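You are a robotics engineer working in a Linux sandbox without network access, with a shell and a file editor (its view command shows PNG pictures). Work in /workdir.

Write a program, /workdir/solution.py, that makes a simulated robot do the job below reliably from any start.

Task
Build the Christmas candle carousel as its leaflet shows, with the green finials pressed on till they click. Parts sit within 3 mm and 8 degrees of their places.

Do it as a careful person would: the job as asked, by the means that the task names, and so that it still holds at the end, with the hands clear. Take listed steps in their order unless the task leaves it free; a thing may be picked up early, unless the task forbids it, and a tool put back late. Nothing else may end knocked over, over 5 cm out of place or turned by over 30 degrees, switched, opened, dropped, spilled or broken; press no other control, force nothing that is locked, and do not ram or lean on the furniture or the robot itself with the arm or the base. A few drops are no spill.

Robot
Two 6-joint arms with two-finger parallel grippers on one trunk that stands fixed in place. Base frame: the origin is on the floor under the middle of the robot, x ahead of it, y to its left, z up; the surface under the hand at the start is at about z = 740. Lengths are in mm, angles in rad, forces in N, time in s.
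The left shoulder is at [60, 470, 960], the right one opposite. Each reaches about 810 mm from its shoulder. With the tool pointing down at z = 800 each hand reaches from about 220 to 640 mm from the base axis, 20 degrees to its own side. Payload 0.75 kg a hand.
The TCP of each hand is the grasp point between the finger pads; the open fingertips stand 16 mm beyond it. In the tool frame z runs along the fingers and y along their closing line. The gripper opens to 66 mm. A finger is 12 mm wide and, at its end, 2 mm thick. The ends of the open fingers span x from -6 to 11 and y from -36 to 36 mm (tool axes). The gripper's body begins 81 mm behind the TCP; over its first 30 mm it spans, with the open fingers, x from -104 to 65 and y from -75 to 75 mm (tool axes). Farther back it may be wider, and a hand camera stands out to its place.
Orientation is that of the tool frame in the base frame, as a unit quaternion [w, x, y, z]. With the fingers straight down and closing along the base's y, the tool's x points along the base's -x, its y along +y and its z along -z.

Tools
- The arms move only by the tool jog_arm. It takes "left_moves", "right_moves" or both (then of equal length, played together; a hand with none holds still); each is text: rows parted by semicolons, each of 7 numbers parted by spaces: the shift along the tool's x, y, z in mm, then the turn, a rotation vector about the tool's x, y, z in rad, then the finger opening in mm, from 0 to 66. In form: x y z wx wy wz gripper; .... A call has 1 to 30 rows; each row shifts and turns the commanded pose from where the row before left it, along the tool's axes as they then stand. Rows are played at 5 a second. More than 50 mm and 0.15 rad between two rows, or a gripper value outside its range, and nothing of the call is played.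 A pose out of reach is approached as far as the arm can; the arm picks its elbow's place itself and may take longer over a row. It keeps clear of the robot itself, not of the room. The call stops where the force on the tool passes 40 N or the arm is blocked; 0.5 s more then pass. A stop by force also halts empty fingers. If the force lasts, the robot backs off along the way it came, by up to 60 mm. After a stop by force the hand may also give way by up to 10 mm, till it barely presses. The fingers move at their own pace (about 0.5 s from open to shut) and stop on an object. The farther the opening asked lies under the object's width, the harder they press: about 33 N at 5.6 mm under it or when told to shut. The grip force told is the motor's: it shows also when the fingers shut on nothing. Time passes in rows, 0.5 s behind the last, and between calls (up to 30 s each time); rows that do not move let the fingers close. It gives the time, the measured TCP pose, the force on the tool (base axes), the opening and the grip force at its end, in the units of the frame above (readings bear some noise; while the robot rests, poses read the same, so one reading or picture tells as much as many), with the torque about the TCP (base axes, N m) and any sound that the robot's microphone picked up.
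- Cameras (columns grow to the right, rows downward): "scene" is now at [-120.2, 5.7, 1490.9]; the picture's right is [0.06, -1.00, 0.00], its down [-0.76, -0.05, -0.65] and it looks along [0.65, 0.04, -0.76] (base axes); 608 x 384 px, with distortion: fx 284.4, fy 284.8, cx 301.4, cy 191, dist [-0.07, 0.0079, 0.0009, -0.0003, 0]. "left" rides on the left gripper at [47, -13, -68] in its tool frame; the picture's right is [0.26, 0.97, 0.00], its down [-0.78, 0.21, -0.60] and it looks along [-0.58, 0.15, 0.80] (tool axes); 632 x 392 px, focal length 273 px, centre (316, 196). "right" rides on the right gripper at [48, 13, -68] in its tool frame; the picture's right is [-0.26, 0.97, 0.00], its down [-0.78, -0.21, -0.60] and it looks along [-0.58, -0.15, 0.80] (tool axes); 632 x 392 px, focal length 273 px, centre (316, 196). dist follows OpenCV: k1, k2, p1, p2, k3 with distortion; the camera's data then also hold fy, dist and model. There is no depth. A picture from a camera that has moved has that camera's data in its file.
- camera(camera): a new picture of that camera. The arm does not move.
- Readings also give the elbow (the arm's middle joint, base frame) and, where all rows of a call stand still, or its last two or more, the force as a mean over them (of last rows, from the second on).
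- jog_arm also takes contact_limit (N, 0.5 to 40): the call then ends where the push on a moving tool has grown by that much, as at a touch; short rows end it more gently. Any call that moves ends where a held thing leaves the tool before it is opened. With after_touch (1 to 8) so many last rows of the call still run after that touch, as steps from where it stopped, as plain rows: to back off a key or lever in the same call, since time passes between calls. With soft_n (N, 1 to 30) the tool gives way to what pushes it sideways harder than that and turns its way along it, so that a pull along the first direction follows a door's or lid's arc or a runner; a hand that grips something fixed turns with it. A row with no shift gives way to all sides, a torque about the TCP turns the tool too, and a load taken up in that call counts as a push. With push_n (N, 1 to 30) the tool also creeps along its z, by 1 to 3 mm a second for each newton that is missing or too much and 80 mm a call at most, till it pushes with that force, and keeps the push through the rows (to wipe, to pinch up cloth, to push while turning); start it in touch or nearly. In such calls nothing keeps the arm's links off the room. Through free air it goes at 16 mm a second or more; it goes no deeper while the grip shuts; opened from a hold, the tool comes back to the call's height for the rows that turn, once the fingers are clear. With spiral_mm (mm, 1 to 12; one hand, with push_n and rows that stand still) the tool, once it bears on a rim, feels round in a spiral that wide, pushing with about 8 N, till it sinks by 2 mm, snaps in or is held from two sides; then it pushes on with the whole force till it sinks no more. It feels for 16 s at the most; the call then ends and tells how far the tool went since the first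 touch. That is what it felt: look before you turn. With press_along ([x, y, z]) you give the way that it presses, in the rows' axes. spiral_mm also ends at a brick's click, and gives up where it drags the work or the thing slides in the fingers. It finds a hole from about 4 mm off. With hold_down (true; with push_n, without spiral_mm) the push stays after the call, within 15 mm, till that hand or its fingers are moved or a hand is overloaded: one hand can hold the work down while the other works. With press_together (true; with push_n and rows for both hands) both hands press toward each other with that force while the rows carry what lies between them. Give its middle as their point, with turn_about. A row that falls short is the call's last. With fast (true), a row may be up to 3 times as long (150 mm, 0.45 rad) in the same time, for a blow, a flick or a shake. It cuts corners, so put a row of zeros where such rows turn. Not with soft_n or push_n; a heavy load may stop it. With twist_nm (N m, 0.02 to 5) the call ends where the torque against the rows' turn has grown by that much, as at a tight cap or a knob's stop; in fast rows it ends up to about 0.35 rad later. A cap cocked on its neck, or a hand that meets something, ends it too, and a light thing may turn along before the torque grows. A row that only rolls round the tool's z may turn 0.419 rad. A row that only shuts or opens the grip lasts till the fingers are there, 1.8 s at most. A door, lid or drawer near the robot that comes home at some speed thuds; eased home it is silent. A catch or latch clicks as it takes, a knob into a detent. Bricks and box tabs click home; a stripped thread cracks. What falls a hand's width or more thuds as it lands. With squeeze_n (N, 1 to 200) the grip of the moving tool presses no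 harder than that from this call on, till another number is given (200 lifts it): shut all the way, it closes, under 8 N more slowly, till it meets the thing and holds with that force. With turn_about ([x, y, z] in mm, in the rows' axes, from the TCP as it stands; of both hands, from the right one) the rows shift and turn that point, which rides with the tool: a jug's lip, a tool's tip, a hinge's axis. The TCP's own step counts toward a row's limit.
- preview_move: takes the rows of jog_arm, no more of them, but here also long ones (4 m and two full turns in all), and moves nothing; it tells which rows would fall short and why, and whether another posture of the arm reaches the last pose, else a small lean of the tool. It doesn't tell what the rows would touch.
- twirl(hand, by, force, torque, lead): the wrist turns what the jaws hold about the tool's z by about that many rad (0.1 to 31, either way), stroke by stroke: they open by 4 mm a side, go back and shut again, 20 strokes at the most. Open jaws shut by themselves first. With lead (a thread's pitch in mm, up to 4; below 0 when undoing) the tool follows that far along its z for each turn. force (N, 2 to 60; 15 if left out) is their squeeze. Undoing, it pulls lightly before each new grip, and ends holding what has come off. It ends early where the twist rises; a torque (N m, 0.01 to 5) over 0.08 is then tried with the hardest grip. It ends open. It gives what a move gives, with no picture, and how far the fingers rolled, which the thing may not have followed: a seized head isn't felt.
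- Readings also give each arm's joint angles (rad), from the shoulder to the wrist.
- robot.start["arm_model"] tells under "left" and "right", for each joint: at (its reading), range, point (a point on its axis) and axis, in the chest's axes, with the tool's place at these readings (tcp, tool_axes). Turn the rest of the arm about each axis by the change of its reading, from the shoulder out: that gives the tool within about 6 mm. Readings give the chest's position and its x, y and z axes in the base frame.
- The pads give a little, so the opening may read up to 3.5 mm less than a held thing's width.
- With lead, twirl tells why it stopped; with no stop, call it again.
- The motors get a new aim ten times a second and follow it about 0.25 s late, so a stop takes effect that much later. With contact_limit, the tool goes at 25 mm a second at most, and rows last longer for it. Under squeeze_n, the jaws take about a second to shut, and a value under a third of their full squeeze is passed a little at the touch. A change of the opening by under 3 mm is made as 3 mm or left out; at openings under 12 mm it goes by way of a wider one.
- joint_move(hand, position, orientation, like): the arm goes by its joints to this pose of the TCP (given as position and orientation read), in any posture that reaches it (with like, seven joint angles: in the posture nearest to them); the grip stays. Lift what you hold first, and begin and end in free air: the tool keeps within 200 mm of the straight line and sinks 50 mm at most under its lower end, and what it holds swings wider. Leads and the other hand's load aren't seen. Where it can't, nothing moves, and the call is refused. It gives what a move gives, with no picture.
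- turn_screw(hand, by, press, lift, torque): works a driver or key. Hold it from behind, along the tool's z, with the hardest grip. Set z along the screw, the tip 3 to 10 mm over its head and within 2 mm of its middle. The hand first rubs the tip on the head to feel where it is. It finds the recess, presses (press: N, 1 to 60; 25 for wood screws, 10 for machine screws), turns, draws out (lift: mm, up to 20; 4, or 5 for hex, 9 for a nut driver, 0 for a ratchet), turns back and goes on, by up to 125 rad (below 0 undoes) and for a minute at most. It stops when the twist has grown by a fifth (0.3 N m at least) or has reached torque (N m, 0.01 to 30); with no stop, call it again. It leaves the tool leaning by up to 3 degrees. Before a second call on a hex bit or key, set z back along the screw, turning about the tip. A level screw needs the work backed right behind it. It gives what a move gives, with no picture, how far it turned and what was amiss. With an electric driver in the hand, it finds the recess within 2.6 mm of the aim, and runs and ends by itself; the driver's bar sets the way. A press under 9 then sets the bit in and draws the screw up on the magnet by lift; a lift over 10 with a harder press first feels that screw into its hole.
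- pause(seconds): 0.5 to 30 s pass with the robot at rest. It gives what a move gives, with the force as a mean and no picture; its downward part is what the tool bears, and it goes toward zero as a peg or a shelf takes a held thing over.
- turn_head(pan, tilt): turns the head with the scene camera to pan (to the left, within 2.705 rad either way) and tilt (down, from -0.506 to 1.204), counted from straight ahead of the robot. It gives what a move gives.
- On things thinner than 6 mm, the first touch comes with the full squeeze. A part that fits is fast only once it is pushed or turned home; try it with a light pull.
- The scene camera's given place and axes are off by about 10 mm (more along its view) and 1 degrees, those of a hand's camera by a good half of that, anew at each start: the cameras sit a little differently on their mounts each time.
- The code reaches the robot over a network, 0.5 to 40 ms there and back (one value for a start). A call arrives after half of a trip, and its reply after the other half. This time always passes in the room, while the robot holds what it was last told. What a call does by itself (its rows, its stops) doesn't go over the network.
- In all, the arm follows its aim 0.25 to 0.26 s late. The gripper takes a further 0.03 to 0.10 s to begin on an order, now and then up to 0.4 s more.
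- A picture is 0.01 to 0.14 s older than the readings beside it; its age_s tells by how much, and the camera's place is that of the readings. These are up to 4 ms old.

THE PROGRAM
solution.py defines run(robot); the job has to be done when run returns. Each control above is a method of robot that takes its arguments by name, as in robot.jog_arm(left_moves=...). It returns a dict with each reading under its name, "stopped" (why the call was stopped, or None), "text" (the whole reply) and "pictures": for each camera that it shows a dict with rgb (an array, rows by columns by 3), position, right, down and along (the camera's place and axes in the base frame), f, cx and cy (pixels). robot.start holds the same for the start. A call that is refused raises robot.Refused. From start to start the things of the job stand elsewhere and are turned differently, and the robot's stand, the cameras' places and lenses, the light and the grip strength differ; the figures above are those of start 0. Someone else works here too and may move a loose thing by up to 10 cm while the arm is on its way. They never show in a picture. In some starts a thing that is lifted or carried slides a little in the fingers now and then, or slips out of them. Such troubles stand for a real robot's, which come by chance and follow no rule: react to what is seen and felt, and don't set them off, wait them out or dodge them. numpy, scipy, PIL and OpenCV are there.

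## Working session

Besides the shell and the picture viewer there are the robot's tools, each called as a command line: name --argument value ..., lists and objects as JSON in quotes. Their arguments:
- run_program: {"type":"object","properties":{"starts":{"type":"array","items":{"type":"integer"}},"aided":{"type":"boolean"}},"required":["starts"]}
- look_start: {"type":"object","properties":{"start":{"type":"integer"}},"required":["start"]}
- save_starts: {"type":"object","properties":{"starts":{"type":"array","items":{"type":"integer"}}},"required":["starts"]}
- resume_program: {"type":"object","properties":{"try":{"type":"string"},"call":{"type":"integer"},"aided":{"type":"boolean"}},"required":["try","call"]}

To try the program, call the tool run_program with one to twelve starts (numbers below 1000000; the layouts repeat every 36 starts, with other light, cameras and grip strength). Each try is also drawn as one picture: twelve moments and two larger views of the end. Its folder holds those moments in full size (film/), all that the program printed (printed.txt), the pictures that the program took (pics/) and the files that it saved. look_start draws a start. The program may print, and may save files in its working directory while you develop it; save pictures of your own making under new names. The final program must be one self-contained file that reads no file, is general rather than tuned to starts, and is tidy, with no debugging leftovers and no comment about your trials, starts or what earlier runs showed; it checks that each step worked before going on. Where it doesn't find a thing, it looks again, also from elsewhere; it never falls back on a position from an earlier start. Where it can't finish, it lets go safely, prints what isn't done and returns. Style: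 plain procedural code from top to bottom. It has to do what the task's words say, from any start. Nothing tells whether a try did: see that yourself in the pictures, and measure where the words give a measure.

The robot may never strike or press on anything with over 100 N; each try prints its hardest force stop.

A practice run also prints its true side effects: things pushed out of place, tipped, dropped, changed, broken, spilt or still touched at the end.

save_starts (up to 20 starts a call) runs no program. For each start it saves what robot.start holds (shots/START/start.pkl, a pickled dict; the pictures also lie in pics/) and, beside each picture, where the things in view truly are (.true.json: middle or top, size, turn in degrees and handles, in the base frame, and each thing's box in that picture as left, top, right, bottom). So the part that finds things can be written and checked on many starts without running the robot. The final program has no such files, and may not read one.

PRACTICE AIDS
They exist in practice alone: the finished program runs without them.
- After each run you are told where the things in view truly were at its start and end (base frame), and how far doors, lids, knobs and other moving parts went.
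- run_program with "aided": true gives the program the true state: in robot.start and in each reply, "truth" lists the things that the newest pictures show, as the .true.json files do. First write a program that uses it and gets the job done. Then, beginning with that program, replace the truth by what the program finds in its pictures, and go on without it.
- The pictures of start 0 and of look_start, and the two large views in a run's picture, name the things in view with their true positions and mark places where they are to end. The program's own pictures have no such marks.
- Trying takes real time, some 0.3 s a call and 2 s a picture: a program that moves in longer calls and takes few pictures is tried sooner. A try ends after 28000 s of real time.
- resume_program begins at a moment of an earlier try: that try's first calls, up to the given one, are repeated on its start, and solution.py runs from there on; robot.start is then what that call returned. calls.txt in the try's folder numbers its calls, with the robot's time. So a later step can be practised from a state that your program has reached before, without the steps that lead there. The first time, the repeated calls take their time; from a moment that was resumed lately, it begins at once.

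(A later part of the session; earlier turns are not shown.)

```bash
cd /workdir/runs/004_start0; ls . pics film; cat calls.txt; cut -c1-400 printed.txt | grep -v "^right_\|^chest\|^head" | head -120
```

```text
.:
calls.txt
film
film.png
log.pkl
pics
printed.txt
solution.py

film:
00_0s.png
01_0s.png
02_2s.png
03_2s.png
04_2s.png
05_8s.png
06_8s.png
07_8s.png
08_8s.png
09_8s.png
10_8s.png
11_8s.png

pics:
000_left.json
000_left.png
000_right.json
000_right.png
000_scene.json
000_scene.png
002_scene.json
002_scene.png
004_left.json
004_left.png
006_left.json
006_left.png
008_left.json
008_left.png
010_left.json
010_left.png
012_left.json
012_left.png
016_scene.json
016_scene.png
1 2.3 s joint_move
2 2.3 s camera
3 4.3 s joint_move
4 4.3 s camera
5 5.1 s joint_move
6 5.1 s camera
7 5.1 s camera
8 6.0 s joint_move
9 6.1 s camera
10 7.2 s joint_move
11 7.2 s camera
12 8.3 s jog_arm
13 8.3 s preview_move
14 8.3 s camera
right [300, -400, 1050] -> time: 2.3
left_position: [280.9, 420.5, 1060.5]
left_orientation: [-0.003, 0.0, 1.0, 0.002]
left_contact_force: [-3.4, 1.3, -4.2]
left_wrist_torque: [-0.13, -0.13, 0.0]
left_gripper_width: 66.0
left_grip_force: 0.0
left_joint angles: [0.223, -0.435, 0.0, 1.995, -0.003, 1.588, 0.222]
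left_elbow: [-9.9, 486.0, 1257.0]
taken
dict_keys(['stopped', 'text', 'taken', 'truth', 'pictures'])
[{'name': 'turned pillar', 'centre': [554.0, 435.0, 811.0], 'size': [18.0, 18.0, 129.0], 'yaw': -87.0, 'tilt': 0, 'foot_top_z': [747.0, 876.0]}, {'name': 'carousel candle', 'centre': [500.0, 432.0, 782.0], 'size': [14.0, 14.0, 73.0], 'yaw': -87.0, 'tilt': 0, 'foot_top_z': [746.0, 819.0]}, {'name': 'turned pillar', 'centre': [557.0, 381.0, 811.0], 'size': [18.0, 18.0, 129.0], 'yaw': -87.0, 'tilt': 
left [560, 100, 960] -> time: 4.3
left_position: [557.0, 104.1, 950.4]
left_orientation: [0.243, 0.126, 0.961, -0.028]
left_contact_force: [-15.4, 13.4, -1.2]
left_wrist_torque: [0.17, 0.34, 0.07]
left_gripper_width: 66.0
left_grip_force: 0.1
left_joint angles: [0.702, 0.668, 0.0, 1.009, -0.246, 1.03, 0.522]
left_elbow: [238.0, 320.1, 1157.9]
left [600, 140, 930] -> time: 5.1
left_position: [596.7, 140.6, 923.8]
left_orientation: [0.247, 0.126, 0.96, -0.029]
left_contact_force: [-4.8, 3.7, 3.0]
left_wrist_torque: [0.26, 0.24, 0.07]
left_gripper_width: 66.0
left_grip_force: 0.1
left_joint angles: [0.604, 0.719, 0.0, 1.011, -0.208, 0.948, 0.424]
left_elbow: [260.1, 331.9, 1146.1]
refused it found no way there; nothing moved
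left [590, 90, 850] -> time: 6.0
left_position: [585.9, 94.8, 840.1]
left_orientation: [0.243, 0.126, 0.961, -0.026]
left_contact_force: [-17.0, 13.9, 2.6]
left_wrist_torque: [0.21, 0.3, 0.12]
left_gripper_width: 66.0
left_grip_force: 0.1
left_joint angles: [0.682, 0.895, 0.0, 0.963, -0.276, 0.85, 0.559]
left_elbow: [270.9, 298.9, 1101.0]
left [420, 90, 830] -> time: 7.2
left_position: [418.3, 94.6, 803.4]
left_orientation: [-0.014, 0.13, 0.991, 0.015]
left_contact_force: [13.8, -13.5, -5.6]
left_wrist_torque: [-0.19, -0.29, -0.08]
left_gripper_width: 66.0
left_grip_force: 0.1
left_joint angles: [0.81, 0.789, 0.0, 1.215, -0.005, 1.18, 0.552]
left_elbow: [236.3, 285.1, 1129.2]
[{'name': 'turned pillar', 'centre': [554.0, 435.0, 811.0], 'size': [18.0, 18.0, 129.0], 'yaw': -87.0, 'tilt': 0, 'foot_top_z': [747.0, 876.0]}, {'name': 'carousel candle', 'centre': [500.0, 432.0, 782.0], 'size': [14.0, 14.0, 73.0], 'yaw': -87.0, 'tilt': 0, 'foot_top_z': [746.0, 819.0]}, {'name': 'turned pillar', 'centre': [557.0, 381.0, 811.0], 'size': [18.0, 18.0, 129.0], 'yaw': -87.0, 'tilt': 
time: 8.3
left_position: [414.2, 98.2, 820.2]
left_orientation: [-0.024, 0.129, 0.991, 0.021]
left_contact_force: [-0.4, 0.6, -7.9]
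left_wrist_torque: [-0.21, -0.35, -0.1]
left_gripper_width: 0.0
left_grip_force: 25.4
left_joint angles: [0.81, 0.761, 0.0, 1.21, -0.002, 1.236, 0.552]
left_elbow: [231.9, 289.0, 1136.0]
left joints allow a turn about the tool's z of: [3.491, -2.443]
dict_keys(['stopped', 'text', 'time', 'left_position', 'left_orientation', 'left_contact_force', 'left_wrist_torque', 'left_gripper_width', 'left_grip_force', 'left_joint angles', 'left_elbow', 'right_position', 'right_orientation', 'right_contact_force', 'right_wrist_torque', 'right_gripper_width', 'right_grip_force', 'right_joint angles', 'right_elbow', "left joints allow a turn about the tool's
{'stopped': None, 'text': 'left hand would fall short: row 2 (row 2: joint 2 at its end (1 is at the shoulder); short by 475.0 mm and 0.0 rad; no clear posture reaches the last pose from here)', 'left hand would fall short': 'row 2 (row 2: joint 2 at its end (1 is at the shoulder); short by 475.0 mm and 0.0 rad; no clear posture reaches the last pose from here)', 'truth': [{'name': 'turned pillar'
```

```bash
cd /workdir; cat > tmp/show.py <<'E'
import sys,cv2,numpy as np,os
# usage: show.py out scale cols rot files...
out,sc,cols,rot=sys.argv[1],float(sys.argv[2]),int(sys.argv[3]),int(sys.argv[4])
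ims=[]
for f in sys.argv[5:]:
    im=cv2.imread(f)
    if rot and 'scene' not in f: im=im[::-1,::-1].copy()
    im=cv2.resize(im,(int(632*sc),int(392*sc)),interpolation=cv2.INTER_CUBIC if sc>1 else cv2.INTER_AREA)
    cv2.putText(im,os.path.basename(f)[:-4],(5,18),0,0.55,(0,255,255),2)
    ims.append(im)
while len(ims)%cols: ims.append(ims[0]*0)
cv2.imwrite(out,np.vstack([np.hstack(ims[i:i+cols]) for i in range(0,len(ims),cols)]))
E
cd runs/004_start0/pics; python3 /workdir/tmp/show.py /workdir/tmp/a.png 1.5 2 1 004_left.png 006_left.png 010_left.png 012_left.png
```

```text
(no output)
```

View /workdir/tmp/a.png

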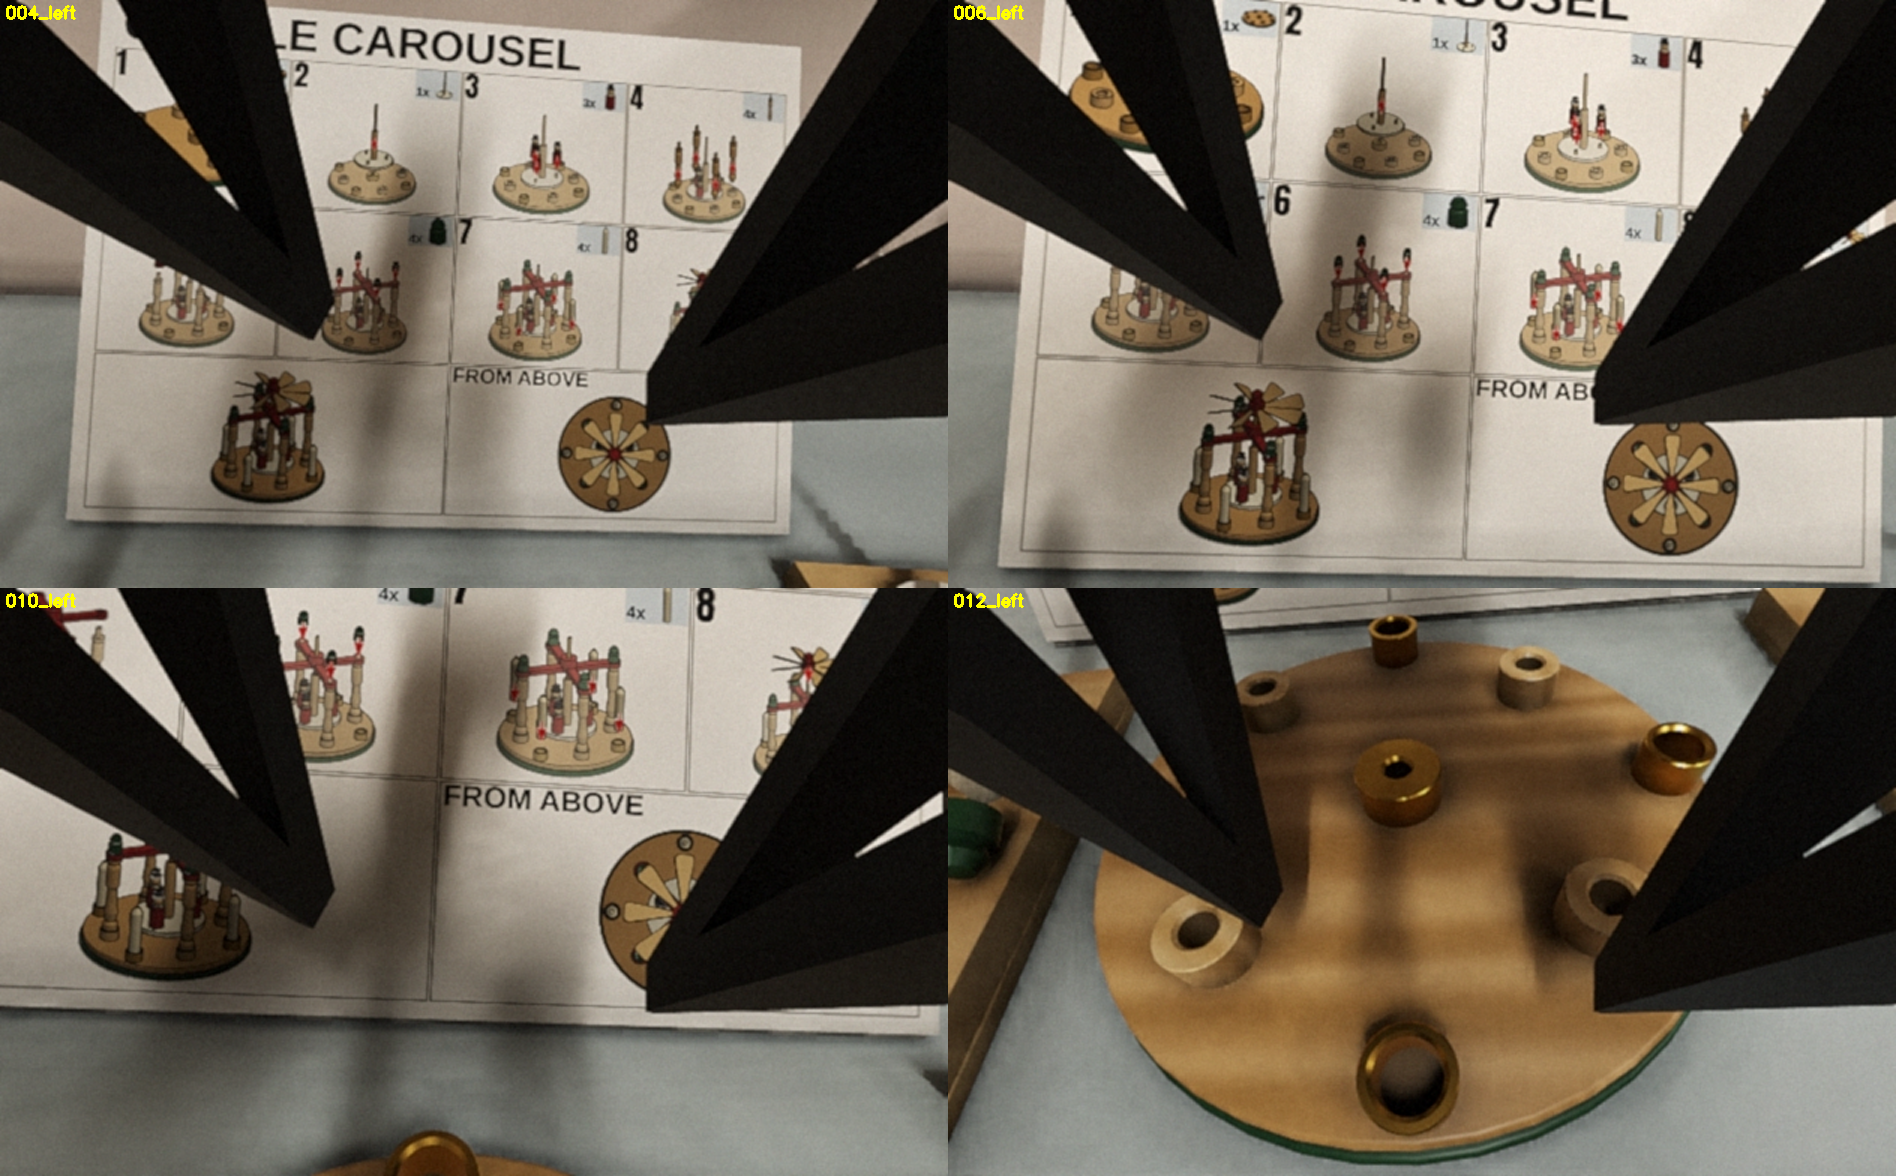

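View /workdir/runs/004_start0/film.png

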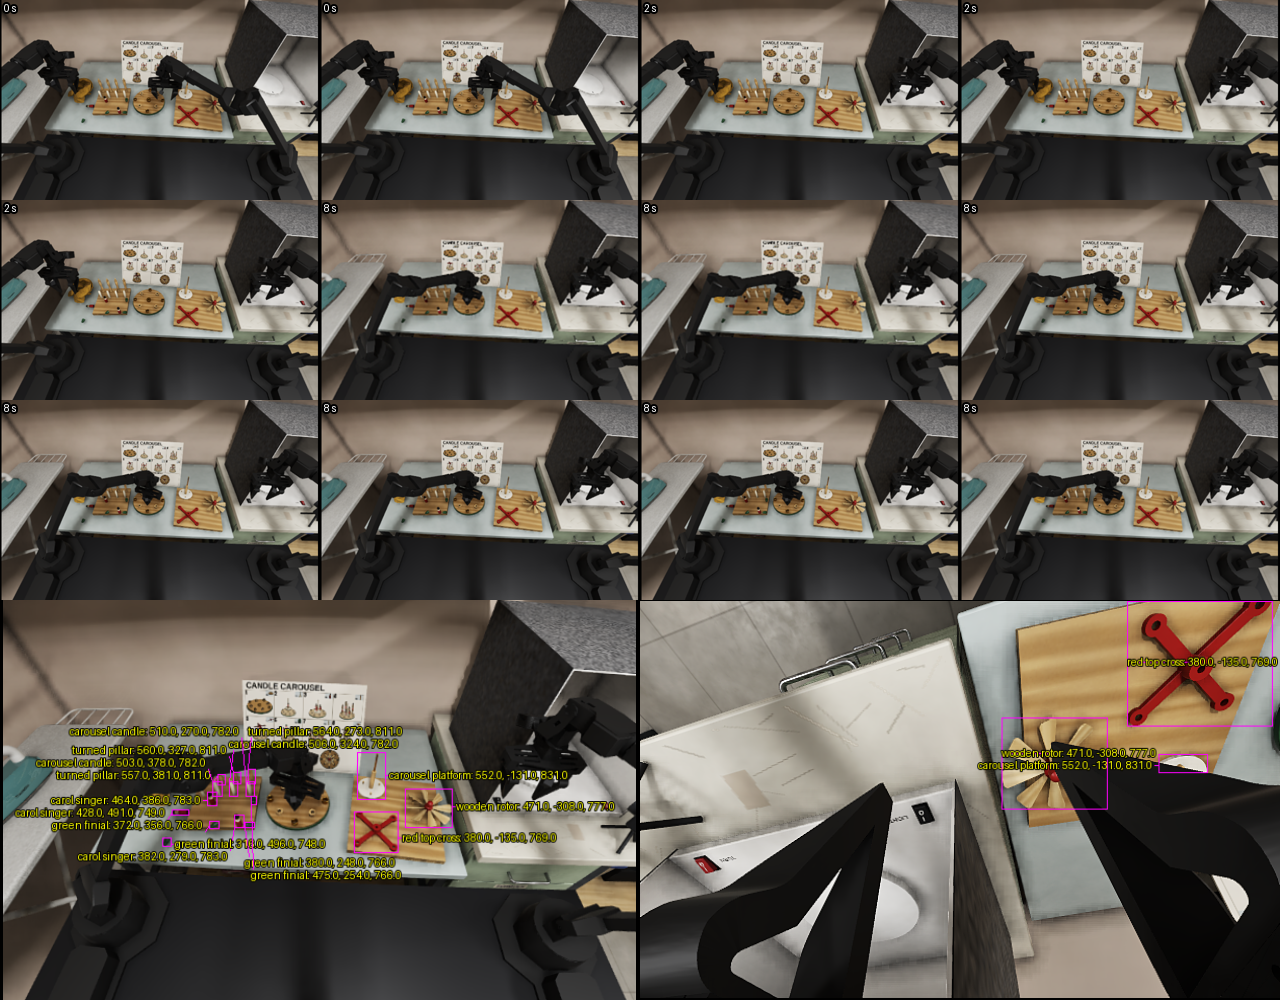

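```bash
cd /workdir; cat > tmp/head0.py <<'E'
import numpy as np, cv2, pickle, time
from scipy.spatial.transform import Rotation as Rot
np.set_printoptions(precision=3,suppress=True,linewidth=200)
def Rq(q): return Rot.from_quat([q[1],q[2],q[3],q[0]]).as_matrix()
def qR(R):
    q=Rot.from_matrix(R).as_quat(); return [q[3],q[0],q[1],q[2]]
DOWN=np.diag([-1.,1,-1])
def ori(yaw=0,pitch=0,roll=0):
    return Rot.from_euler('z',yaw,degrees=True).as_matrix()@Rot.from_euler('y',-pitch,degrees=True).as_matrix()@DOWN@Rot.from_euler('z',roll,degrees=True).as_matrix()
E
cat tmp/head0.py > solution.py; cat >> solution.py <<'E'
def run(robot):
    log=[]
    h='left'
    def pr(tag,r):
        print(tag,r['time'],r[h+'_position'],r[h+'_orientation'],r[h+'_joint angles'],r[h+'_contact_force'],r[h+'_wrist_torque'],r['stopped'],list(r['pictures'].keys()))
        r=dict(r); r.pop('pictures'); r.pop('truth',None); log.append((tag,r))
    def jm(p,R):
        r=robot.joint_move(hand=h,position=list(map(float,p)),orientation=list(map(float,qR(R)))); pr(('jm',p,qR(R)),r)
    def jog(s,**k):
        r=robot.jog_arm(**{h+'_moves':s},**k); pr(('jog',s),r); return r
    print([a for a in dir(robot) if not a.startswith('_')])
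    robot.joint_move(hand='right',position=[300,-250,1050],orientation=[0,0,1,0])
    Z='0 0 0 0 0 0 66'
    jog(Z)
    jm([430,150,950],ori(-30))
    pr('pause',robot.pause(seconds=1)); pr('pause',robot.pause(seconds=5))
    jog(Z);jog(Z);jog(Z)
    for ax in range(3):
        for sg in (1,-1):
            for i in range(8):
                d=[0,0,0]; d[ax]=3*sg
                jog('%g %g %g 0 0 0 66'%tuple(d))
        pr('pause',robot.pause(seconds=3))
    pickle.dump(log,open('log.pkl','wb'))
E
```

```text
(no output)
```

run_program --starts '[0]' --aided true

```text
start 0: the program ran to its end; ended at 58 s after 59 calls; force stops 0; side effects: none; picture: runs/005_start0/film.png
truly, at the start (base frame, mm): turned pillar middle [554.0, 435.0, 811.0], turned -87.0 degrees; carousel candle middle [500.0, 432.0, 782.0], turned -87.0 degrees; turned pillar middle [557.0, 381.0, 811.0], turned -87.0 degrees; carousel candle middle [503.0, 378.0, 782.0], turned -87.0 degrees; turned pillar middle [560.0, 327.0, 811.0], turned -87.0 degrees; carousel candle middle [506.0, 324.0, 782.0], turned -87.0 degrees; turned pillar middle [564.0, 273.0, 811.0], turned -87.0 degrees; carousel candle middle [510.0, 270.0, 782.0], turned -87.0 degrees; carol singer middle [464.0, 386.0, 783.0], turned -158.0 degrees; carol singer middle [428.0, 491.0, 749.0], turned 1.0 degrees; carol singer middle [382.0, 279.0, 783.0], turned -100.0 degrees; carousel platform middle [552.0, -131.0, 831.0], turned -95.0 degrees; red top cross middle [380.0, -135.0, 769.0], turned -95.0 degrees; wooden rotor middle [471.0, -308.0, 777.0], turned -90.0 degrees; green finial middle [316.0, 496.0, 748.0], turned 109.0 degrees; green finial middle [380.0, 248.0, 766.0], turned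 85.0 degrees
truly, at the end (base frame, mm): turned pillar middle [554.0, 435.0, 811.0], turned -87.0 degrees; carousel candle middle [500.0, 432.0, 782.0], turned -87.0 degrees; turned pillar middle [557.0, 381.0, 811.0], turned -87.0 degrees; carousel candle middle [503.0, 378.0, 782.0], turned -87.0 degrees; turned pillar middle [560.0, 327.0, 811.0], turned -87.0 degrees; carousel candle middle [506.0, 324.0, 782.0], turned -87.0 degrees; turned pillar middle [564.0, 273.0, 811.0], turned -87.0 degrees; carousel candle middle [510.0, 270.0, 782.0], turned -87.0 degrees; carol singer middle [464.0, 386.0, 783.0], turned -158.0 degrees; carol singer middle [428.0, 491.0, 749.0], turned 1.0 degrees; carol singer middle [382.0, 279.0, 783.0], turned -100.0 degrees; carousel platform middle [552.0, -131.0, 831.0], turned -95.0 degrees; red top cross middle [380.0, -135.0, 769.0], turned -95.0 degrees; wooden rotor middle [471.0, -308.0, 777.0], turned -90.0 degrees; green finial middle [316.0, 496.0, 748.0], turned 109.0 degrees; green finial middle [380.0, 248.0, 766.0], turned 85.0 degrees
, -0.5, 5.7] [0.26, 0.3, -0.03] None []
('jog', '0 0 3 0 0 0 66') 46.0 [430.0, 151.9, 936.7] [-0.003, 0.258, 0.966, 0.001] [0.71, 0.497, 0.0, 1.271, 0.002, 1.381, 0.187] [2.3, -0.4, 5.6] [0.25, 0.31, -0.05] None []
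('jog', '0 0 3 0 0 0 66') 46.7 [430.7, 151.4, 934.6] [-0.003, 0.258, 0.966, 0.001] [0.71, 0.501, 0.0, 1.272, 0.002, 1.375, 0.187] [2.6, -1.6, 5.9] [0.23, 0.3, 0.01] None []
('jog', '0 0 3 0 0 0 66') 47.4 [430.6, 151.3, 930.9] [-0.003, 0.258, 0.966, 0.001] [0.71, 0.504, 0.0, 1.279, 0.002, 1.367, 0.187] [2.5, -0.6, 5.1] [0.26, 0.28, -0.02] None []
('jog', '0 0 3 0 0 0 66') 48.1 [430.6, 151.4, 928.3] [-0.003, 0.258, 0.966, 0.001] [0.71, 0.506, 0.0, 1.285, 0.002, 1.36, 0.187] [2.0, -1.1, 6.1] [0.25, 0.35, -0.01] None []
('jog', '0 0 3 0 0 0 66') 48.8 [430.5, 151.5, 925.3] [-0.003, 0.258, 0.966, 0.001] [0.71, 0.508, 0.0, 1.293, 0.002, 1.349, 0.187] [2.3, -1.5, 5.8] [0.24, 0.33, -0.01] None []
('jog', '0 0 -3 0 0 0 66') 49.5 [430.2, 151.4, 924.4] [-0.003, 0.258, 0.966, 0.001] [0.71, 0.508, 0.0, 1.293, 0.002, 1.347, 0.187] [-7.7, 8.2, -0.8] [-0.26, -0.28, 0.0] None []
('jog', '0 0 -3 0 0 0 66') 50.2 [428.9, 152.4, 925.0] [-0.008, 0.258, 0.966, 0.003] [0.71, 0.508, 0.0, 1.293, 0.002, 1.358, 0.187] [-12.8, 11.0, -4.4] [-0.29, -0.28, -0.05] None []
('jog', '0 0 -3 0 0 0 66') 50.9 [428.4, 153.2, 925.3] [-0.01, 0.258, 0.966, 0.004] [0.71, 0.508, 0.0, 1.292, 0.002, 1.363, 0.187] [-11.4, 9.4, -3.5] [-0.24, -0.3, -0.02] None []
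('jog', '0 0 -3 0 0 0 66') 51.6 [429.1, 152.8, 928.0] [-0.009, 0.258, 0.966, 0.004] [0.71, 0.508, 0.0, 1.283, 0.002, 1.372, 0.187] [-8.1, 6.8, -2.6] [-0.27, -0.25, -0.02] None []
('jog', '0 0 -3 0 0 0 66') 52.3 [428.4, 153.2, 929.3] [-0.011, 0.258, 0.966, 0.005] [0.71, 0.508, 0.0, 1.279, 0.002, 1.381, 0.187] [-9.8, 9.6, -4.2] [-0.27, -0.25, -0.03] None []
('jog', '0 0 -3 0 0 0 66') 53.0 [428.5, 153.2, 931.8] [-0.012, 0.258, 0.966, 0.005] [0.71, 0.508, 0.0, 1.271, 0.002, 1.391, 0.187] [-9.5, 9.2, -4.4] [-0.27, -0.26, 0.02] None []
('jog', '0 0 -3 0 0 0 66') 53.7 [428.3, 153.4, 933.1] [-0.014, 0.258, 0.966, 0.007] [0.71, 0.508, 0.0, 1.267, 0.002, 1.398, 0.187] [-8.3, 8.2, -4.6] [-0.25, -0.26, -0.04] None []
('jog', '0 0 -3 0 0 0 66') 54.5 [428.7, 153.0, 936.1] [-0.014, 0.258, 0.966, 0.007] [0.71, 0.508, 0.0, 1.257, 0.002, 1.408, 0.187] [-6.6, 7.2, -4.5] [-0.29, -0.29, -0.05] None []
pause 58.0 [428.5, 153.1, 936.2] [-0.014, 0.258, 0.966, 0.007] [0.71, 0.508, 0.0, 1.257, 0.002, 1.408, 0.187] [-7.2, 7.7, -5.8] [-0.26, -0.26, -0.03] None []
```

```bash
cd /workdir; cat $(ls -d runs/*|tail -1)/printed.txt | sed 's/np.float64//g; s/None \[\]//; s/ 0 0 0 66//' | cut -c1-220
```

```text
['Refused', 'start']
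('jog', '0 0 0') 2.8 [280.9, 420.5, 1060.5] [-0.003, 0.0, 1.0, 0.002] [0.223, -0.435, 0.0, 1.995, -0.003, 1.588, 0.222] [-3.5, 2.3, -2.4] [-0.12, -0.15, 0.02] 
('jm', [430, 150, 950], [(0.0), (0.2588190451025207), (0.9659258262890682), (0.0)]) 4.5 [427.3, 154.6, 944.7] [-0.012, 0.255, 0.967, 0.005] [0.709, 0.49, 0.0, 1.255, 0.002, 1.422, 0.19] [-12.5, 11.4, -2.5] [0.27, 0.32, 0
pause 6.0 [427.2, 153.9, 944.5] [-0.011, 0.256, 0.967, 0.005] [0.71, 0.492, 0.0, 1.253, 0.002, 1.421, 0.19] [-13.0, 10.9, -1.0] [0.26, 0.3, 0.0] 
pause 11.5 [427.3, 153.9, 944.5] [-0.011, 0.256, 0.967, 0.005] [0.71, 0.492, 0.0, 1.253, 0.002, 1.421, 0.19] [-11.5, 12.0, -1.4] [0.25, 0.28, -0.03] 
('jog', '0 0 0') 12.2 [427.3, 153.9, 944.5] [-0.011, 0.256, 0.967, 0.005] [0.71, 0.492, 0.0, 1.253, 0.002, 1.421, 0.19] [-11.7, 11.7, -1.4] [0.27, 0.33, 0.0] 
('jog', '0 0 0') 12.9 [427.3, 153.9, 944.5] [-0.011, 0.256, 0.967, 0.005] [0.71, 0.492, 0.0, 1.253, 0.002, 1.421, 0.19] [-12.6, 11.1, -1.0] [0.24, 0.29, 0.0] 
('jog', '0 0 0') 13.6 [427.3, 153.9, 944.5] [-0.011, 0.256, 0.967, 0.005] [0.71, 0.492, 0.0, 1.253, 0.002, 1.421, 0.19] [-12.9, 10.9, -1.2] [0.2, 0.28, 0.02] 
('jog', '3 0 0') 14.3 [428.0, 153.2, 944.3] [-0.009, 0.256, 0.967, 0.004] [0.71, 0.492, 0.0, 1.253, 0.002, 1.417, 0.19] [3.2, -2.4, 3.6] [0.29, 0.29, 0.03] 
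('jog', '3 0 0') 15.0 [425.2, 154.7, 938.3] [-0.014, 0.257, 0.966, 0.006] [0.712, 0.492, 0.0, 1.274, 0.002, 1.407, 0.19] [9.4, -7.2, 3.3] [0.25, 0.3, 0.0] 
('jog', '3 0 0') 15.7 [422.8, 156.0, 934.2] [-0.018, 0.258, 0.966, 0.009] [0.714, 0.492, 0.0, 1.286, 0.002, 1.403, 0.19] [11.7, -10.3, 1.4] [0.25, 0.29, -0.04] 
('jog', '3 0 0') 16.4 [419.2, 157.9, 928.2] [-0.023, 0.258, 0.966, 0.011] [0.714, 0.494, 0.0, 1.307, 0.002, 1.395, 0.192] [15.3, -13.3, 1.8] [0.22, 0.26, -0.01] 
('jog', '3 0 0') 17.1 [416.6, 159.7, 927.9] [-0.024, 0.258, 0.966, 0.011] [0.716, 0.483, 0.0, 1.326, 0.002, 1.386, 0.194] [16.0, -13.0, 0.1] [0.22, 0.31, -0.03] 
('jog', '3 0 0') 17.8 [414.1, 160.9, 928.3] [-0.023, 0.258, 0.966, 0.011] [0.717, 0.471, 0.0, 1.342, 0.002, 1.381, 0.195] [16.0, -13.3, 0.0] [0.21, 0.31, -0.02] 
('jog', '3 0 0') 18.5 [411.6, 162.2, 929.0] [-0.023, 0.258, 0.966, 0.011] [0.719, 0.461, 0.0, 1.358, 0.002, 1.375, 0.195] [15.6, -12.9, 0.6] [0.27, 0.29, -0.05] 
('jog', '3 0 0') 19.2 [409.3, 163.7, 928.3] [-0.024, 0.258, 0.966, 0.011] [0.719, 0.452, 0.0, 1.374, 0.002, 1.368, 0.197] [16.4, -12.4, 0.1] [0.25, 0.3, -0.02] 
('jog', '-3 0 0') 19.9 [409.4, 163.7, 928.6] [-0.023, 0.258, 0.966, 0.011] [0.719, 0.452, 0.0, 1.375, 0.002, 1.367, 0.197] [-1.4, 2.7, -7.0] [-0.21, -0.23, -0.01] 
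('jog', '-3 0 0') 20.7 [412.5, 161.3, 933.6] [-0.018, 0.258, 0.966, 0.008] [0.719, 0.452, 0.0, 1.358, 0.002, 1.372, 0.197] [-5.8, 5.4, -6.5] [-0.26, -0.29, -0.01] 
('jog', '-3 0 0') 21.4 [415.0, 159.0, 939.3] [-0.012, 0.258, 0.966, 0.005] [0.719, 0.45, 0.0, 1.339, 0.002, 1.379, 0.197] [-9.4, 8.5, -3.7] [-0.25, -0.25, 0.02] 
('jog', '-3 0 0') 22.1 [416.8, 157.6, 942.6] [-0.008, 0.258, 0.966, 0.004] [0.719, 0.45, 0.0, 1.326, 0.002, 1.382, 0.197] [-12.5, 11.3, -3.3] [-0.29, -0.3, 0.04] 
('jog', '-3 0 0') 22.8 [419.2, 155.5, 944.9] [-0.007, 0.258, 0.966, 0.003] [0.719, 0.459, 0.0, 1.307, 0.002, 1.393, 0.195] [-13.3, 12.0, -5.0] [-0.25, -0.29, 0.03] 
('jog', '-3 0 0') 23.5 [421.3, 153.9, 943.9] [-0.007, 0.258, 0.966, 0.003] [0.719, 0.471, 0.0, 1.292, 0.002, 1.398, 0.195] [-14.5, 12.1, -4.1] [-0.28, -0.29, 0.05] 
('jog', '-3 0 0') 24.2 [424.6, 151.9, 944.0] [-0.007, 0.258, 0.966, 0.003] [0.717, 0.482, 0.0, 1.271, 0.002, 1.405, 0.194] [-14.9, 11.3, -3.7] [-0.25, -0.3, 0.04] 
('jog', '-3 0 0') 24.9 [427.1, 150.6, 944.5] [-0.007, 0.258, 0.966, 0.003] [0.716, 0.492, 0.0, 1.253, 0.002, 1.412, 0.192] [-13.9, 11.8, -5.1] [-0.25, -0.3, 0.01] 
pause 28.4 [427.5, 150.5, 944.7] [-0.007, 0.258, 0.966, 0.003] [0.716, 0.494, 0.0, 1.251, 0.002, 1.414, 0.192] [-15.1, 10.6, -4.0] [-0.28, -0.26, 0.07] 
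('jog', '0 3 0') 29.1 [429.2, 152.6, 944.3] [-0.007, 0.259, 0.966, 0.003] [0.71, 0.494, 0.0, 1.251, 0.002, 1.414, 0.187] [-6.4, 4.3, 0.9] [-0.12, -0.15, 0.05] 
('jog', '0 3 0') 29.8 [431.1, 154.6, 944.4] [-0.007, 0.258, 0.966, 0.003] [0.703, 0.494, 0.0, 1.251, 0.002, 1.414, 0.182] [-4.3, 1.5, 1.9] [0.07, 0.06, 0.06] 
('jog', '0 3 0') 30.5 [433.1, 157.0, 944.6] [-0.007, 0.258, 0.966, 0.003] [0.698, 0.494, 0.0, 1.251, 0.002, 1.414, 0.175] [-1.4, 1.5, 1.7] [-0.05, -0.06, 0.04] 
('jog', '0 3 0') 31.2 [434.9, 159.4, 944.4] [-0.007, 0.258, 0.966, 0.003] [0.691, 0.494, 0.0, 1.251, 0.0, 1.414, 0.169] [1.9, -2.5, 5.1] [0.15, 0.19, 0.06] 
('jog', '0 3 0') 31.9 [436.1, 162.0, 943.7] [-0.008, 0.258, 0.966, 0.003] [0.686, 0.494, 0.0, 1.253, 0.0, 1.414, 0.162] [3.1, -3.9, 4.5] [0.23, 0.31, 0.01] 
('jog', '0 3 0') 32.6 [437.3, 164.7, 942.6] [-0.01, 0.258, 0.966, 0.003] [0.681, 0.494, 0.0, 1.257, 0.0, 1.414, 0.157] [5.3, -5.2, 4.4] [0.23, 0.29, 0.06] 
('jog', '0 3 0') 33.3 [438.5, 167.3, 941.3] [-0.011, 0.258, 0.966, 0.005] [0.674, 0.494, 0.0, 1.262, 0.0, 1.41, 0.15] [6.6, -6.2, 4.2] [0.23, 0.31, 0.02] 
('jog', '0 3 0') 34.0 [440.8, 170.3, 941.4] [-0.011, 0.258, 0.966, 0.005] [0.667, 0.494, 0.0, 1.262, 0.0, 1.41, 0.143] [6.5, -4.5, 3.8] [0.12, 0.23, 0.01] 
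('jog', '0 -3 0') 34.7 [440.7, 170.3, 941.3] [-0.011, 0.258, 0.966, 0.005] [0.667, 0.494, 0.0, 1.262, 0.0, 1.41, 0.143] [3.9, -2.3, 3.1] [0.1, 0.18, -0.04] 
('jog', '0 -3 0') 35.4 [439.0, 168.1, 941.1] [-0.011, 0.258, 0.966, 0.005] [0.672, 0.494, 0.0, 1.262, 0.0, 1.41, 0.15] [5.5, -3.0, 3.5] [0.15, 0.2, -0.04] 
('jog', '0 -3 0') 36.1 [436.8, 165.8, 941.3] [-0.011, 0.258, 0.966, 0.005] [0.679, 0.494, 0.0, 1.262, 0.0, 1.41, 0.155] [-5.3, 5.1, -1.4] [-0.06, -0.05, -0.06] 
('jog', '0 -3 0') 36.9 [435.1, 163.1, 941.1] [-0.011, 0.258, 0.966, 0.005] [0.686, 0.494, 0.0, 1.262, 0.0, 1.41, 0.162] [-5.3, 5.7, -1.6] [-0.03, -0.04, -0.05] 
('jog', '0 -3 0') 37.5 [433.7, 161.3, 941.2] [-0.011, 0.257, 0.966, 0.005] [0.689, 0.494, 0.0, 1.262, 0.002, 1.41, 0.168] [-11.1, 10.0, -4.3] [-0.17, -0.12, -0.05] 
('jog', '0 -3 0') 38.3 [432.6, 158.3, 942.6] [-0.009, 0.258, 0.966, 0.004] [0.696, 0.494, 0.0, 1.258, 0.002, 1.41, 0.175] [-12.5, 10.4, -4.0] [-0.25, -0.28, -0.05] 
('jog', '0 -3 0') 39.0 [430.5, 155.7, 942.5] [-0.009, 0.258, 0.966, 0.004] [0.703, 0.494, 0.0, 1.257, 0.002, 1.41, 0.18] [-9.8, 9.7, -2.2] [-0.11, -0.13, -0.05] 
('jog', '0 -3 0') 39.7 [428.6, 152.9, 943.2] [-0.008, 0.258, 0.966, 0.003] [0.71, 0.494, 0.0, 1.255, 0.002, 1.41, 0.187] [-13.6, 11.9, -3.4] [-0.19, -0.25, -0.03] 
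pause 43.2 [428.7, 152.8, 943.2] [-0.008, 0.258, 0.966, 0.003] [0.71, 0.494, 0.0, 1.255, 0.002, 1.41, 0.187] [-14.3, 12.8, -2.8] [-0.22, -0.22, -0.08] 
('jog', '0 0 3') 43.9 [428.7, 152.8, 943.2] [-0.008, 0.258, 0.966, 0.003] [0.71, 0.494, 0.0, 1.255, 0.002, 1.41, 0.187] [-6.7, 6.7, 0.6] [0.23, 0.24, -0.04] 
('jog', '0 0 3') 44.6 [430.1, 151.8, 942.1] [-0.005, 0.258, 0.966, 0.002] [0.71, 0.496, 0.0, 1.255, 0.002, 1.403, 0.187] [2.0, -1.0, 5.9] [0.26, 0.35, -0.02] 
('jog', '0 0 3') 45.3 [430.5, 151.4, 939.5] [-0.003, 0.258, 0.966, 0.001] [0.71, 0.497, 0.0, 1.262, 0.002, 1.391, 0.187] [2.0, -0.5, 5.7] [0.26, 0.3, -0.03] 
('jog', '0 0 3') 46.0 [430.0, 151.9, 936.7] [-0.003, 0.258, 0.966, 0.001] [0.71, 0.497, 0.0, 1.271, 0.002, 1.381, 0.187] [2.3, -0.4, 5.6] [0.25, 0.31, -0.05] 
('jog', '0 0 3') 46.7 [430.7, 151.4, 934.6] [-0.003, 0.258, 0.966, 0.001] [0.71, 0.501, 0.0, 1.272, 0.002, 1.375, 0.187] [2.6, -1.6, 5.9] [0.23, 0.3, 0.01] 
('jog', '0 0 3') 47.4 [430.6, 151.3, 930.9] [-0.003, 0.258, 0.966, 0.001] [0.71, 0.504, 0.0, 1.279, 0.002, 1.367, 0.187] [2.5, -0.6, 5.1] [0.26, 0.28, -0.02] 
('jog', '0 0 3') 48.1 [430.6, 151.4, 928.3] [-0.003, 0.258, 0.966, 0.001] [0.71, 0.506, 0.0, 1.285, 0.002, 1.36, 0.187] [2.0, -1.1, 6.1] [0.25, 0.35, -0.01] 
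('jog', '0 0 3') 48.8 [430.5, 151.5, 925.3] [-0.003, 0.258, 0.966, 0.001] [0.71, 0.508, 0.0, 1.293, 0.002, 1.349, 0.187] [2.3, -1.5, 5.8] [0.24, 0.33, -0.01] 
('jog', '0 0 -3') 49.5 [430.2, 151.4, 924.4] [-0.003, 0.258, 0.966, 0.001] [0.71, 0.508, 0.0, 1.293, 0.002, 1.347, 0.187] [-7.7, 8.2, -0.8] [-0.26, -0.28, 0.0] 
('jog', '0 0 -3') 50.2 [428.9, 152.4, 925.0] [-0.008, 0.258, 0.966, 0.003] [0.71, 0.508, 0.0, 1.293, 0.002, 1.358, 0.187] [-12.8, 11.0, -4.4] [-0.29, -0.28, -0.05] 
('jog', '0 0 -3') 50.9 [428.4, 153.2, 925.3] [-0.01, 0.258, 0.966, 0.004] [0.71, 0.508, 0.0, 1.292, 0.002, 1.363, 0.187] [-11.4, 9.4, -3.5] [-0.24, -0.3, -0.02] 
('jog', '0 0 -3') 51.6 [429.1, 152.8, 928.0] [-0.009, 0.258, 0.966, 0.004] [0.71, 0.508, 0.0, 1.283, 0.002, 1.372, 0.187] [-8.1, 6.8, -2.6] [-0.27, -0.25, -0.02] 
('jog', '0 0 -3') 52.3 [428.4, 153.2, 929.3] [-0.011, 0.258, 0.966, 0.005] [0.71, 0.508, 0.0, 1.279, 0.002, 1.381, 0.187] [-9.8, 9.6, -4.2] [-0.27, -0.25, -0.03] 
('jog', '0 0 -3') 53.0 [428.5, 153.2, 931.8] [-0.012, 0.258, 0.966, 0.005] [0.71, 0.508, 0.0, 1.271, 0.002, 1.391, 0.187] [-9.5, 9.2, -4.4] [-0.27, -0.26, 0.02] 
('jog', '0 0 -3') 53.7 [428.3, 153.4, 933.1] [-0.014, 0.258, 0.966, 0.007] [0.71, 0.508, 0.0, 1.267, 0.002, 1.398, 0.187] [-8.3, 8.2, -4.6] [-0.25, -0.26, -0.04] 
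('jog', '0 0 -3') 54.5 [428.7, 153.0, 936.1] [-0.014, 0.258, 0.966, 0.007] [0.71, 0.508, 0.0, 1.257, 0.002, 1.408, 0.187] [-6.6, 7.2, -4.5] [-0.29, -0.29, -0.05] 
pause 58.0 [428.5, 153.1, 936.2] [-0.014, 0.258, 0.966, 0.007] [0.71, 0.508, 0.0, 1.257, 0.002, 1.408, 0.187] [-7.2, 7.7, -5.8] [-0.26, -0.26, -0.03] 
```

```bash
cd /workdir; cat > tmp/kin.py <<'E'
import numpy as np
from scipy.spatial.transform import Rotation as Rot
SIDE={'left':1.0,'right':-1.0}
UPPER,FORE,HAND=305.9,300.0,199.9
ELB=np.arctan2(59.55,300)
def rz(a): c,s=np.cos(a),np.sin(a); return np.array([[c,-s,0],[s,c,0],[0,0,1]])
def ry(a): c,s=np.cos(a),np.sin(a); return np.array([[c,0,s],[0,1,0],[-s,0,c]])
def rx(a): c,s=np.cos(a),np.sin(a); return np.array([[1,0,0],[0,c,-s],[0,s,c]])
def poe(m,q):
    R=np.eye(3);t=np.zeros(3);pts=[];axs=[]
    for i in (0,1,3,4,5,6):
        a=np.array(m['axis'][i]);a/=np.linalg.norm(a);p=np.array(m['point'][i])
        pts.append(R@p+t+[0,0,960]);axs.append(R@a)
        Ri=Rot.from_rotvec(a*(q[i]-m['at'][i])).as_matrix()
        t=R@(p-Ri@p)+t;R=R@Ri
    return R@np.array(m['tcp'])+t+[0,0,960],R@np.array(m['tool_axes']).T,np.array(pts),np.array(axs)
if __name__=='__main__':
    import pickle
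    np.set_printoptions(precision=3,suppress=True,linewidth=200)
    for s in (0,1,7):
        d=pickle.load(open(f'shots/{s}/start.pkl','rb'))
        print(d['chest position'],d['chest axes'])
        for h in SIDE:
            p,R,pts,axs=poe(d['arm_model'][h],np.zeros(7))
            print(s,h,p,R.ravel())
            if s==0: print(np.c_[pts,axs])
E
python3 tmp/kin.py
```

```text
[-0.0, 0.1, 959.9] [[1.0, -0.0004, 0.0], [0.0004, 1.0, 0.0], [0.0, 0.0, 1.0]]
0 left [ 119.48   470.032 1759.673] [ 1.     0.001 -0.001 -0.001  1.    -0.     0.001  0.     1.   ]
[[  60.     470.     911.9      0.       0.      -1.   ]
 [  60.     470.     960.      -0.       1.       0.   ]
 [ 119.598  469.989 1259.951   -0.       1.       0.   ]
 [ 119.561  470.034 1459.888   -0.      -0.      -1.   ]
 [ 119.542  470.008 1559.867   -0.       1.       0.   ]
 [ 119.522  469.955 1664.67    -0.       0.      -1.   ]]
0 right [ 119.562 -470.019 1759.758] [ 1.    -0.001 -0.001  0.001  1.     0.     0.001 -0.     1.   ]
[[  60.    -470.     912.       0.       0.       1.   ]
 [  60.    -470.     960.       0.       1.       0.   ]
 [ 119.529 -469.978 1260.007    0.       1.       0.   ]
 [ 119.594 -470.005 1460.064   -0.       0.       1.   ]
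 [ 119.567 -470.002 1560.032   -0.       1.      -0.   ]
 [ 119.598 -470.035 1664.746   -0.       0.       1.   ]]
[0.1, -0.1, 960.1] [[1.0, -0.0004, 0.0], [0.0004, 1.0, 0.0], [0.0, 0.0, 1.0]]
1 left [ 119.426  470.048 1759.763] [ 1.     0.001 -0.001 -0.001  1.    -0.     0.001  0.     1.   ]
1 right [ 119.491 -470.04  1759.746] [ 1.    -0.001 -0.001  0.001  1.     0.     0.001 -0.     1.   ]
[-0.1, 0.0, 959.9] [[1.0, -0.0004, 0.0], [0.0004, 1.0, 0.0], [0.0, 0.0, 1.0]]
7 left [ 119.412  469.974 1759.828] [ 1.     0.001 -0.001 -0.001  1.    -0.     0.001 -0.     1.   ]
7 right [ 119.452 -470.032 1759.707] [ 1.    -0.001 -0.001  0.001  1.    -0.     0.001  0.     1.   ]
```

```bash
cd /workdir; cat > tmp/kin.py <<'E'
import numpy as np
from scipy.spatial.transform import Rotation as Rot
SIDE={'left':1.0,'right':-1.0}
UPPER=np.array([59.55,0,300.]);FORE,HAND=300.0,199.75
def rz(a): c,s=np.cos(a),np.sin(a); return np.array([[c,-s,0],[s,c,0],[0,0,1]])
def ry(a): c,s=np.cos(a),np.sin(a); return np.array([[c,0,s],[0,1,0],[-s,0,c]])
def rx(a): c,s=np.cos(a),np.sin(a); return np.array([[1,0,0],[0,c,-s],[0,s,c]])
def canon(h,q):
    s=-SIDE[h]; return np.array([s*q[0],q[1],q[3],s*q[4],q[5],s*q[6]])
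def chain(h,q):
    S=np.array([60,470*SIDE[h],960.])
    R1=rz(q[0]);R2=R1@ry(q[1]);E=S+R2@UPPER;R3=R2@ry(q[2]);W=E+R3[:,2]*FORE
    R4=R3@rz(q[3]);R5=R4@ry(q[4]);R=R5@rz(q[5]);P=W+R[:,2]*HAND
    return P,R,np.array([S,S,E,W,W,W]),np.array([R1[:,2],R1[:,1],R1[:,1],R3[:,2],R4[:,1],R[:,2]])
def jac(h,q):
    P,R,pts,ax=chain(h,q); return np.r_[np.cross(ax,P-pts).T,ax.T]
def wrap(a): return (a+np.pi)%(2*np.pi)-np.pi
def ik(h,P,R,flip=False):
    W=P-R[:,2]*HAND-np.array([60,470*SIDE[h],960.])
    q0=np.arctan2(W[1],W[0]);r=np.hypot(W[0],W[1]);d=np.hypot(r,W[2]);U=np.linalg.norm(UPPER);off=np.arctan2(UPPER[0],UPPER[2])
    bend=np.arccos(np.clip((d*d-U*U-FORE*FORE)/(2*U*FORE),-1,1))
    q1=np.arctan2(r,W[2])-np.arctan2(FORE*np.sin(bend),U+FORE*np.cos(bend))-off;q2=bend+off
    M=(rz(q0)@ry(q1+q2)).T@R
    q4=np.arccos(np.clip(M[2,2],-1,1));q3=np.arctan2(M[1,2],M[0,2]);q5=np.arctan2(M[2,1],-M[2,0])
    if flip: q3,q4,q5=wrap(q3+np.pi),-q4,wrap(q5+np.pi)
    return np.array([q0,q1,q2,q3,q4,q5])
E
cat > tmp/an1.py <<'E'
import sys;sys.path.insert(0,'tmp')
from kin import *
from head0 import *
log=pickle.load(open('runs/005_start0/log.pkl','rb'))
h='left'
for tag,r in log[1:24]:
    if tag[0]=='jm': P=np.array(tag[1],float);R=Rq(tag[2])
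    if tag[0]=='jog': P=P+R@np.array(list(map(float,tag[1].split()[:3])))
    q=canon(h,r[h+'_joint angles']);qc=ik(h,P,R)
    q2=ik(h,np.array(r[h+'_position']),Rq(r[h+'_orientation']))
    J=jac(h,q);tau=J.T@np.r_[np.array(r[h+'_contact_force'])/1000,r[h+'_wrist_torque']]
    print(np.round((qc-q)*1000,1),np.round(tau,2),np.round(chain(h,q)[0]-r[h+'_position'],1))
E
python3 tmp/an1.py
```

```text
[ -4.1  -3.2 -11.9   2.  -10.3   0.5] [ 0.25  1.88  5.4   0.1   3.78 -0.01] [-0.1 -0.1  0.3]
[-3.1 -5.2 -9.9  2.  -9.3  0.5] [-0.11  1.14  4.96 -0.04  3.78 -0.  ] [ 0.2 -0.2  0.1]
[-3.1 -5.2 -9.9  2.  -9.3  0.5] [0.74 1.31 4.95 0.33 3.67 0.03] [ 0.1 -0.2  0.1]
[-3.1 -5.2 -9.9  2.  -9.3  0.5] [ 0.6   1.36  4.99  0.24  3.71 -0.  ] [ 0.1 -0.2  0.1]
[-3.1 -5.2 -9.9  2.  -9.3  0.5] [ 0.09  1.12  4.89  0.04  3.72 -0.  ] [ 0.1 -0.2  0.1]
[-3.1 -5.2 -9.9  2.  -9.3  0.5] [-0.06  1.18  4.94 -0.06  3.71 -0.02] [ 0.1 -0.2  0.1]
[ -4.2 -16.1   8.1   2.  -12.4  -0.6] [ 0.16 -1.4  -1.64  0.08 -0.37 -0.03] [-0.  -0.   0.3]
[ -3.4 -26.9   4.8   2.   -9.3  -1.8] [ 0.34 -1.46 -3.61  0.13 -1.95 -0.  ] [-0.4 -0.1  0.1]
[ -2.6 -37.6  10.2   2.  -12.1  -3. ] [-0.09 -0.68 -4.09 -0.02 -2.72  0.04] [-0.4 -0.6  0.8]
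[ -3.8 -50.2   6.4   2.  -10.7  -2.2] [-0.02 -1.16 -5.6  -0.01 -3.68  0.01] [ 0.2  0.2 -0.2]
[ -3.  -49.6   4.3   2.   -8.1  -1.4] [ 0.31 -0.33 -5.22  0.11 -3.73  0.03] [-0.1 -0.4 -0.1]
[ -3.3 -48.    5.    2.   -9.4  -1.7] [ 0.22 -0.28 -5.27  0.05 -3.78  0.02] [-0.1 -0.   0.6]
[ -2.5 -48.3   5.4   2.   -9.6  -2.9] [ 0.22 -0.51 -5.3   0.13 -3.63  0.05] [-0.4 -0.2  0. ]
[ -3.8 -49.5   5.7   2.   -8.6  -2.2] [ 0.67 -0.3  -5.28  0.28 -3.7   0.02] [-0.1  0.1  0.4]
[ -2.5 -39.3 -11.6   2.   -1.6  -0.9] [0.5  3.03 2.43 0.22 0.18 0.01] [-0.3  0.2 -0.2]
[ -1.3 -29.  -11.    2.   -0.4   0.3] [0.1  2.86 3.6  0.05 1.14 0.01] [-0.6  0.2 -0.4]
[ -0.  -16.6  -8.7   2.   -1.1   1.6] [ 0.11  1.65  4.06  0.02  2.16 -0.02] [-0.3  0.   0.3]
[  1.2  -6.2 -12.6   2.    2.3   2.8] [ 0.16  1.43  4.94  0.03  2.94 -0.04] [ 0.  -0.4  0.8]
[  2.4  -4.6 -10.8   2.   -2.1   2. ] [ 0.15  2.28  5.69  0.05  3.18 -0.03] [-0.4 -0.  -0.2]
[  3.6  -5.9 -13.2   2.   -0.3   3.2] [-0.17  1.88  5.64 -0.11  3.35 -0.05] [-0.5 -0.2 -0.6]
[ 2.8 -6.1 -9.9  2.  -0.4  3.4] [-0.58  1.69  5.43 -0.25  3.32 -0.04] [-0.3  0.   0.1]
[ 2.9 -5.2 -9.9  2.  -0.3  2.5] [-0.1   2.37  5.69 -0.03  3.24 -0.01] [-0.3 -0.3  0.1]
[ 2.9 -7.2 -7.9  2.  -2.3  2.5] [-0.87  1.86  5.41 -0.43  3.27 -0.07] [-0.6 -0.2 -0.5]
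```

```bash
cd /workdir; cat tmp/head0.py tmp/kin.py > solution.py; cat >> solution.py <<'E'
def run(robot):
    log=[]
    rng=np.random.default_rng(0)
    robot.joint_move(hand='right',position=[300,-280,1050],orientation=[0,0,1,0])
    for h in ('left','right'):
        n=0
        while n<16:
            if h=='left': P=np.array([rng.uniform(280,600),rng.uniform(50,480),rng.uniform(1000,1040)])
            else: P=np.array([rng.uniform(280,560),rng.uniform(-250,100),rng.uniform(1010,1040)])
            az=np.degrees(np.arctan2(P[1]-470*SIDE[h],P[0]-60))
            R=ori(az+rng.uniform(-50,50),rng.choice([0,0,30,45,70]),rng.uniform(-50,50))
            q=ik(h,P,R)
            if np.linalg.norm(chain(h,q)[0]-P)>1 or q[2]<0.6 or q[4]<0.4 or q[1]>1.1: continue
            try: r=robot.joint_move(hand=h,position=list(map(float,P)),orientation=list(map(float,qR(R))))
            except robot.Refused: continue
            n+=1
            q0=q.copy()
            for dq in ([-.03,-.05,-.03,-.03,-.03,-.03],[.03,.07,.03,.03,.03,.03],[.005]*6,[-.03,-.08,-.04,-.03,-.03,-.03],[-.005]*6):
                rows=[]
                for k in range(4):
                    q=q+np.array(dq)/4
                    P2,R2=chain(h,q)[:2]
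                    rows.append(' '.join('%.5f'%v for v in np.r_[R.T@(P2-P),Rot.from_matrix(R.T@R2).as_rotvec(),66]));P,R=P2,R2
                r=robot.jog_arm(**{h+'_moves':';'.join(rows)})
                log.append((h,q.copy(),np.array(dq),canon(h,r[h+'_joint angles']),r[h+'_contact_force'],r[h+'_wrist_torque'],r['stopped']))
        if h=='left': robot.joint_move(hand='left',position=[300,420,1050],orientation=[0,0,1,0])
    pickle.dump(log,open('log.pkl','wb'))
E
cat > tmp/an2.py <<'E'
import sys;sys.path.insert(0,'tmp')
from kin import *
from head0 import *
for d in sys.argv[1:]:
  log=pickle.load(open(d+'/log.pkl','rb'))
  print(d,set(l[-1] for l in log))
  for h in SIDE:
    L=[l for l in log if l[0]==h and abs(l[2][0])<0.01]
    for j in range(6):
      out=[]
      for sg in (1,-1):
        A=[];b=[]
        for _,qc,dq,q,*_r in L:
            if dq[j]*sg<0: continue
            P,R,pts,ax=chain(h,q)
            g=np.array([0,0,-1.])
            def tq(p): return np.cross(p-pts[j],g)@ax[j]/1000
            Hc=pts[3]+R[:,2]*90
            t=tq(Hc)*0.8+(tq((pts[2]+pts[3])/2)*0.75 if j<3 else 0)+(tq(pts[1]*0.3+pts[2]*0.7)*0.8 if j<2 else 0)
            t*=9.81
            A.append([1,t] if j in(1,2,3,4) else [1]);b.append((qc-q)[j]*1000)
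        A=np.array(A);b=np.array(b);x=np.linalg.lstsq(A,b,rcond=None)[0]
        out.append('%s rms %.1f'%(np.round(x,1),np.std(A@x-b)))
      print(h,j,*out)
E
```

```text
(no output)
```

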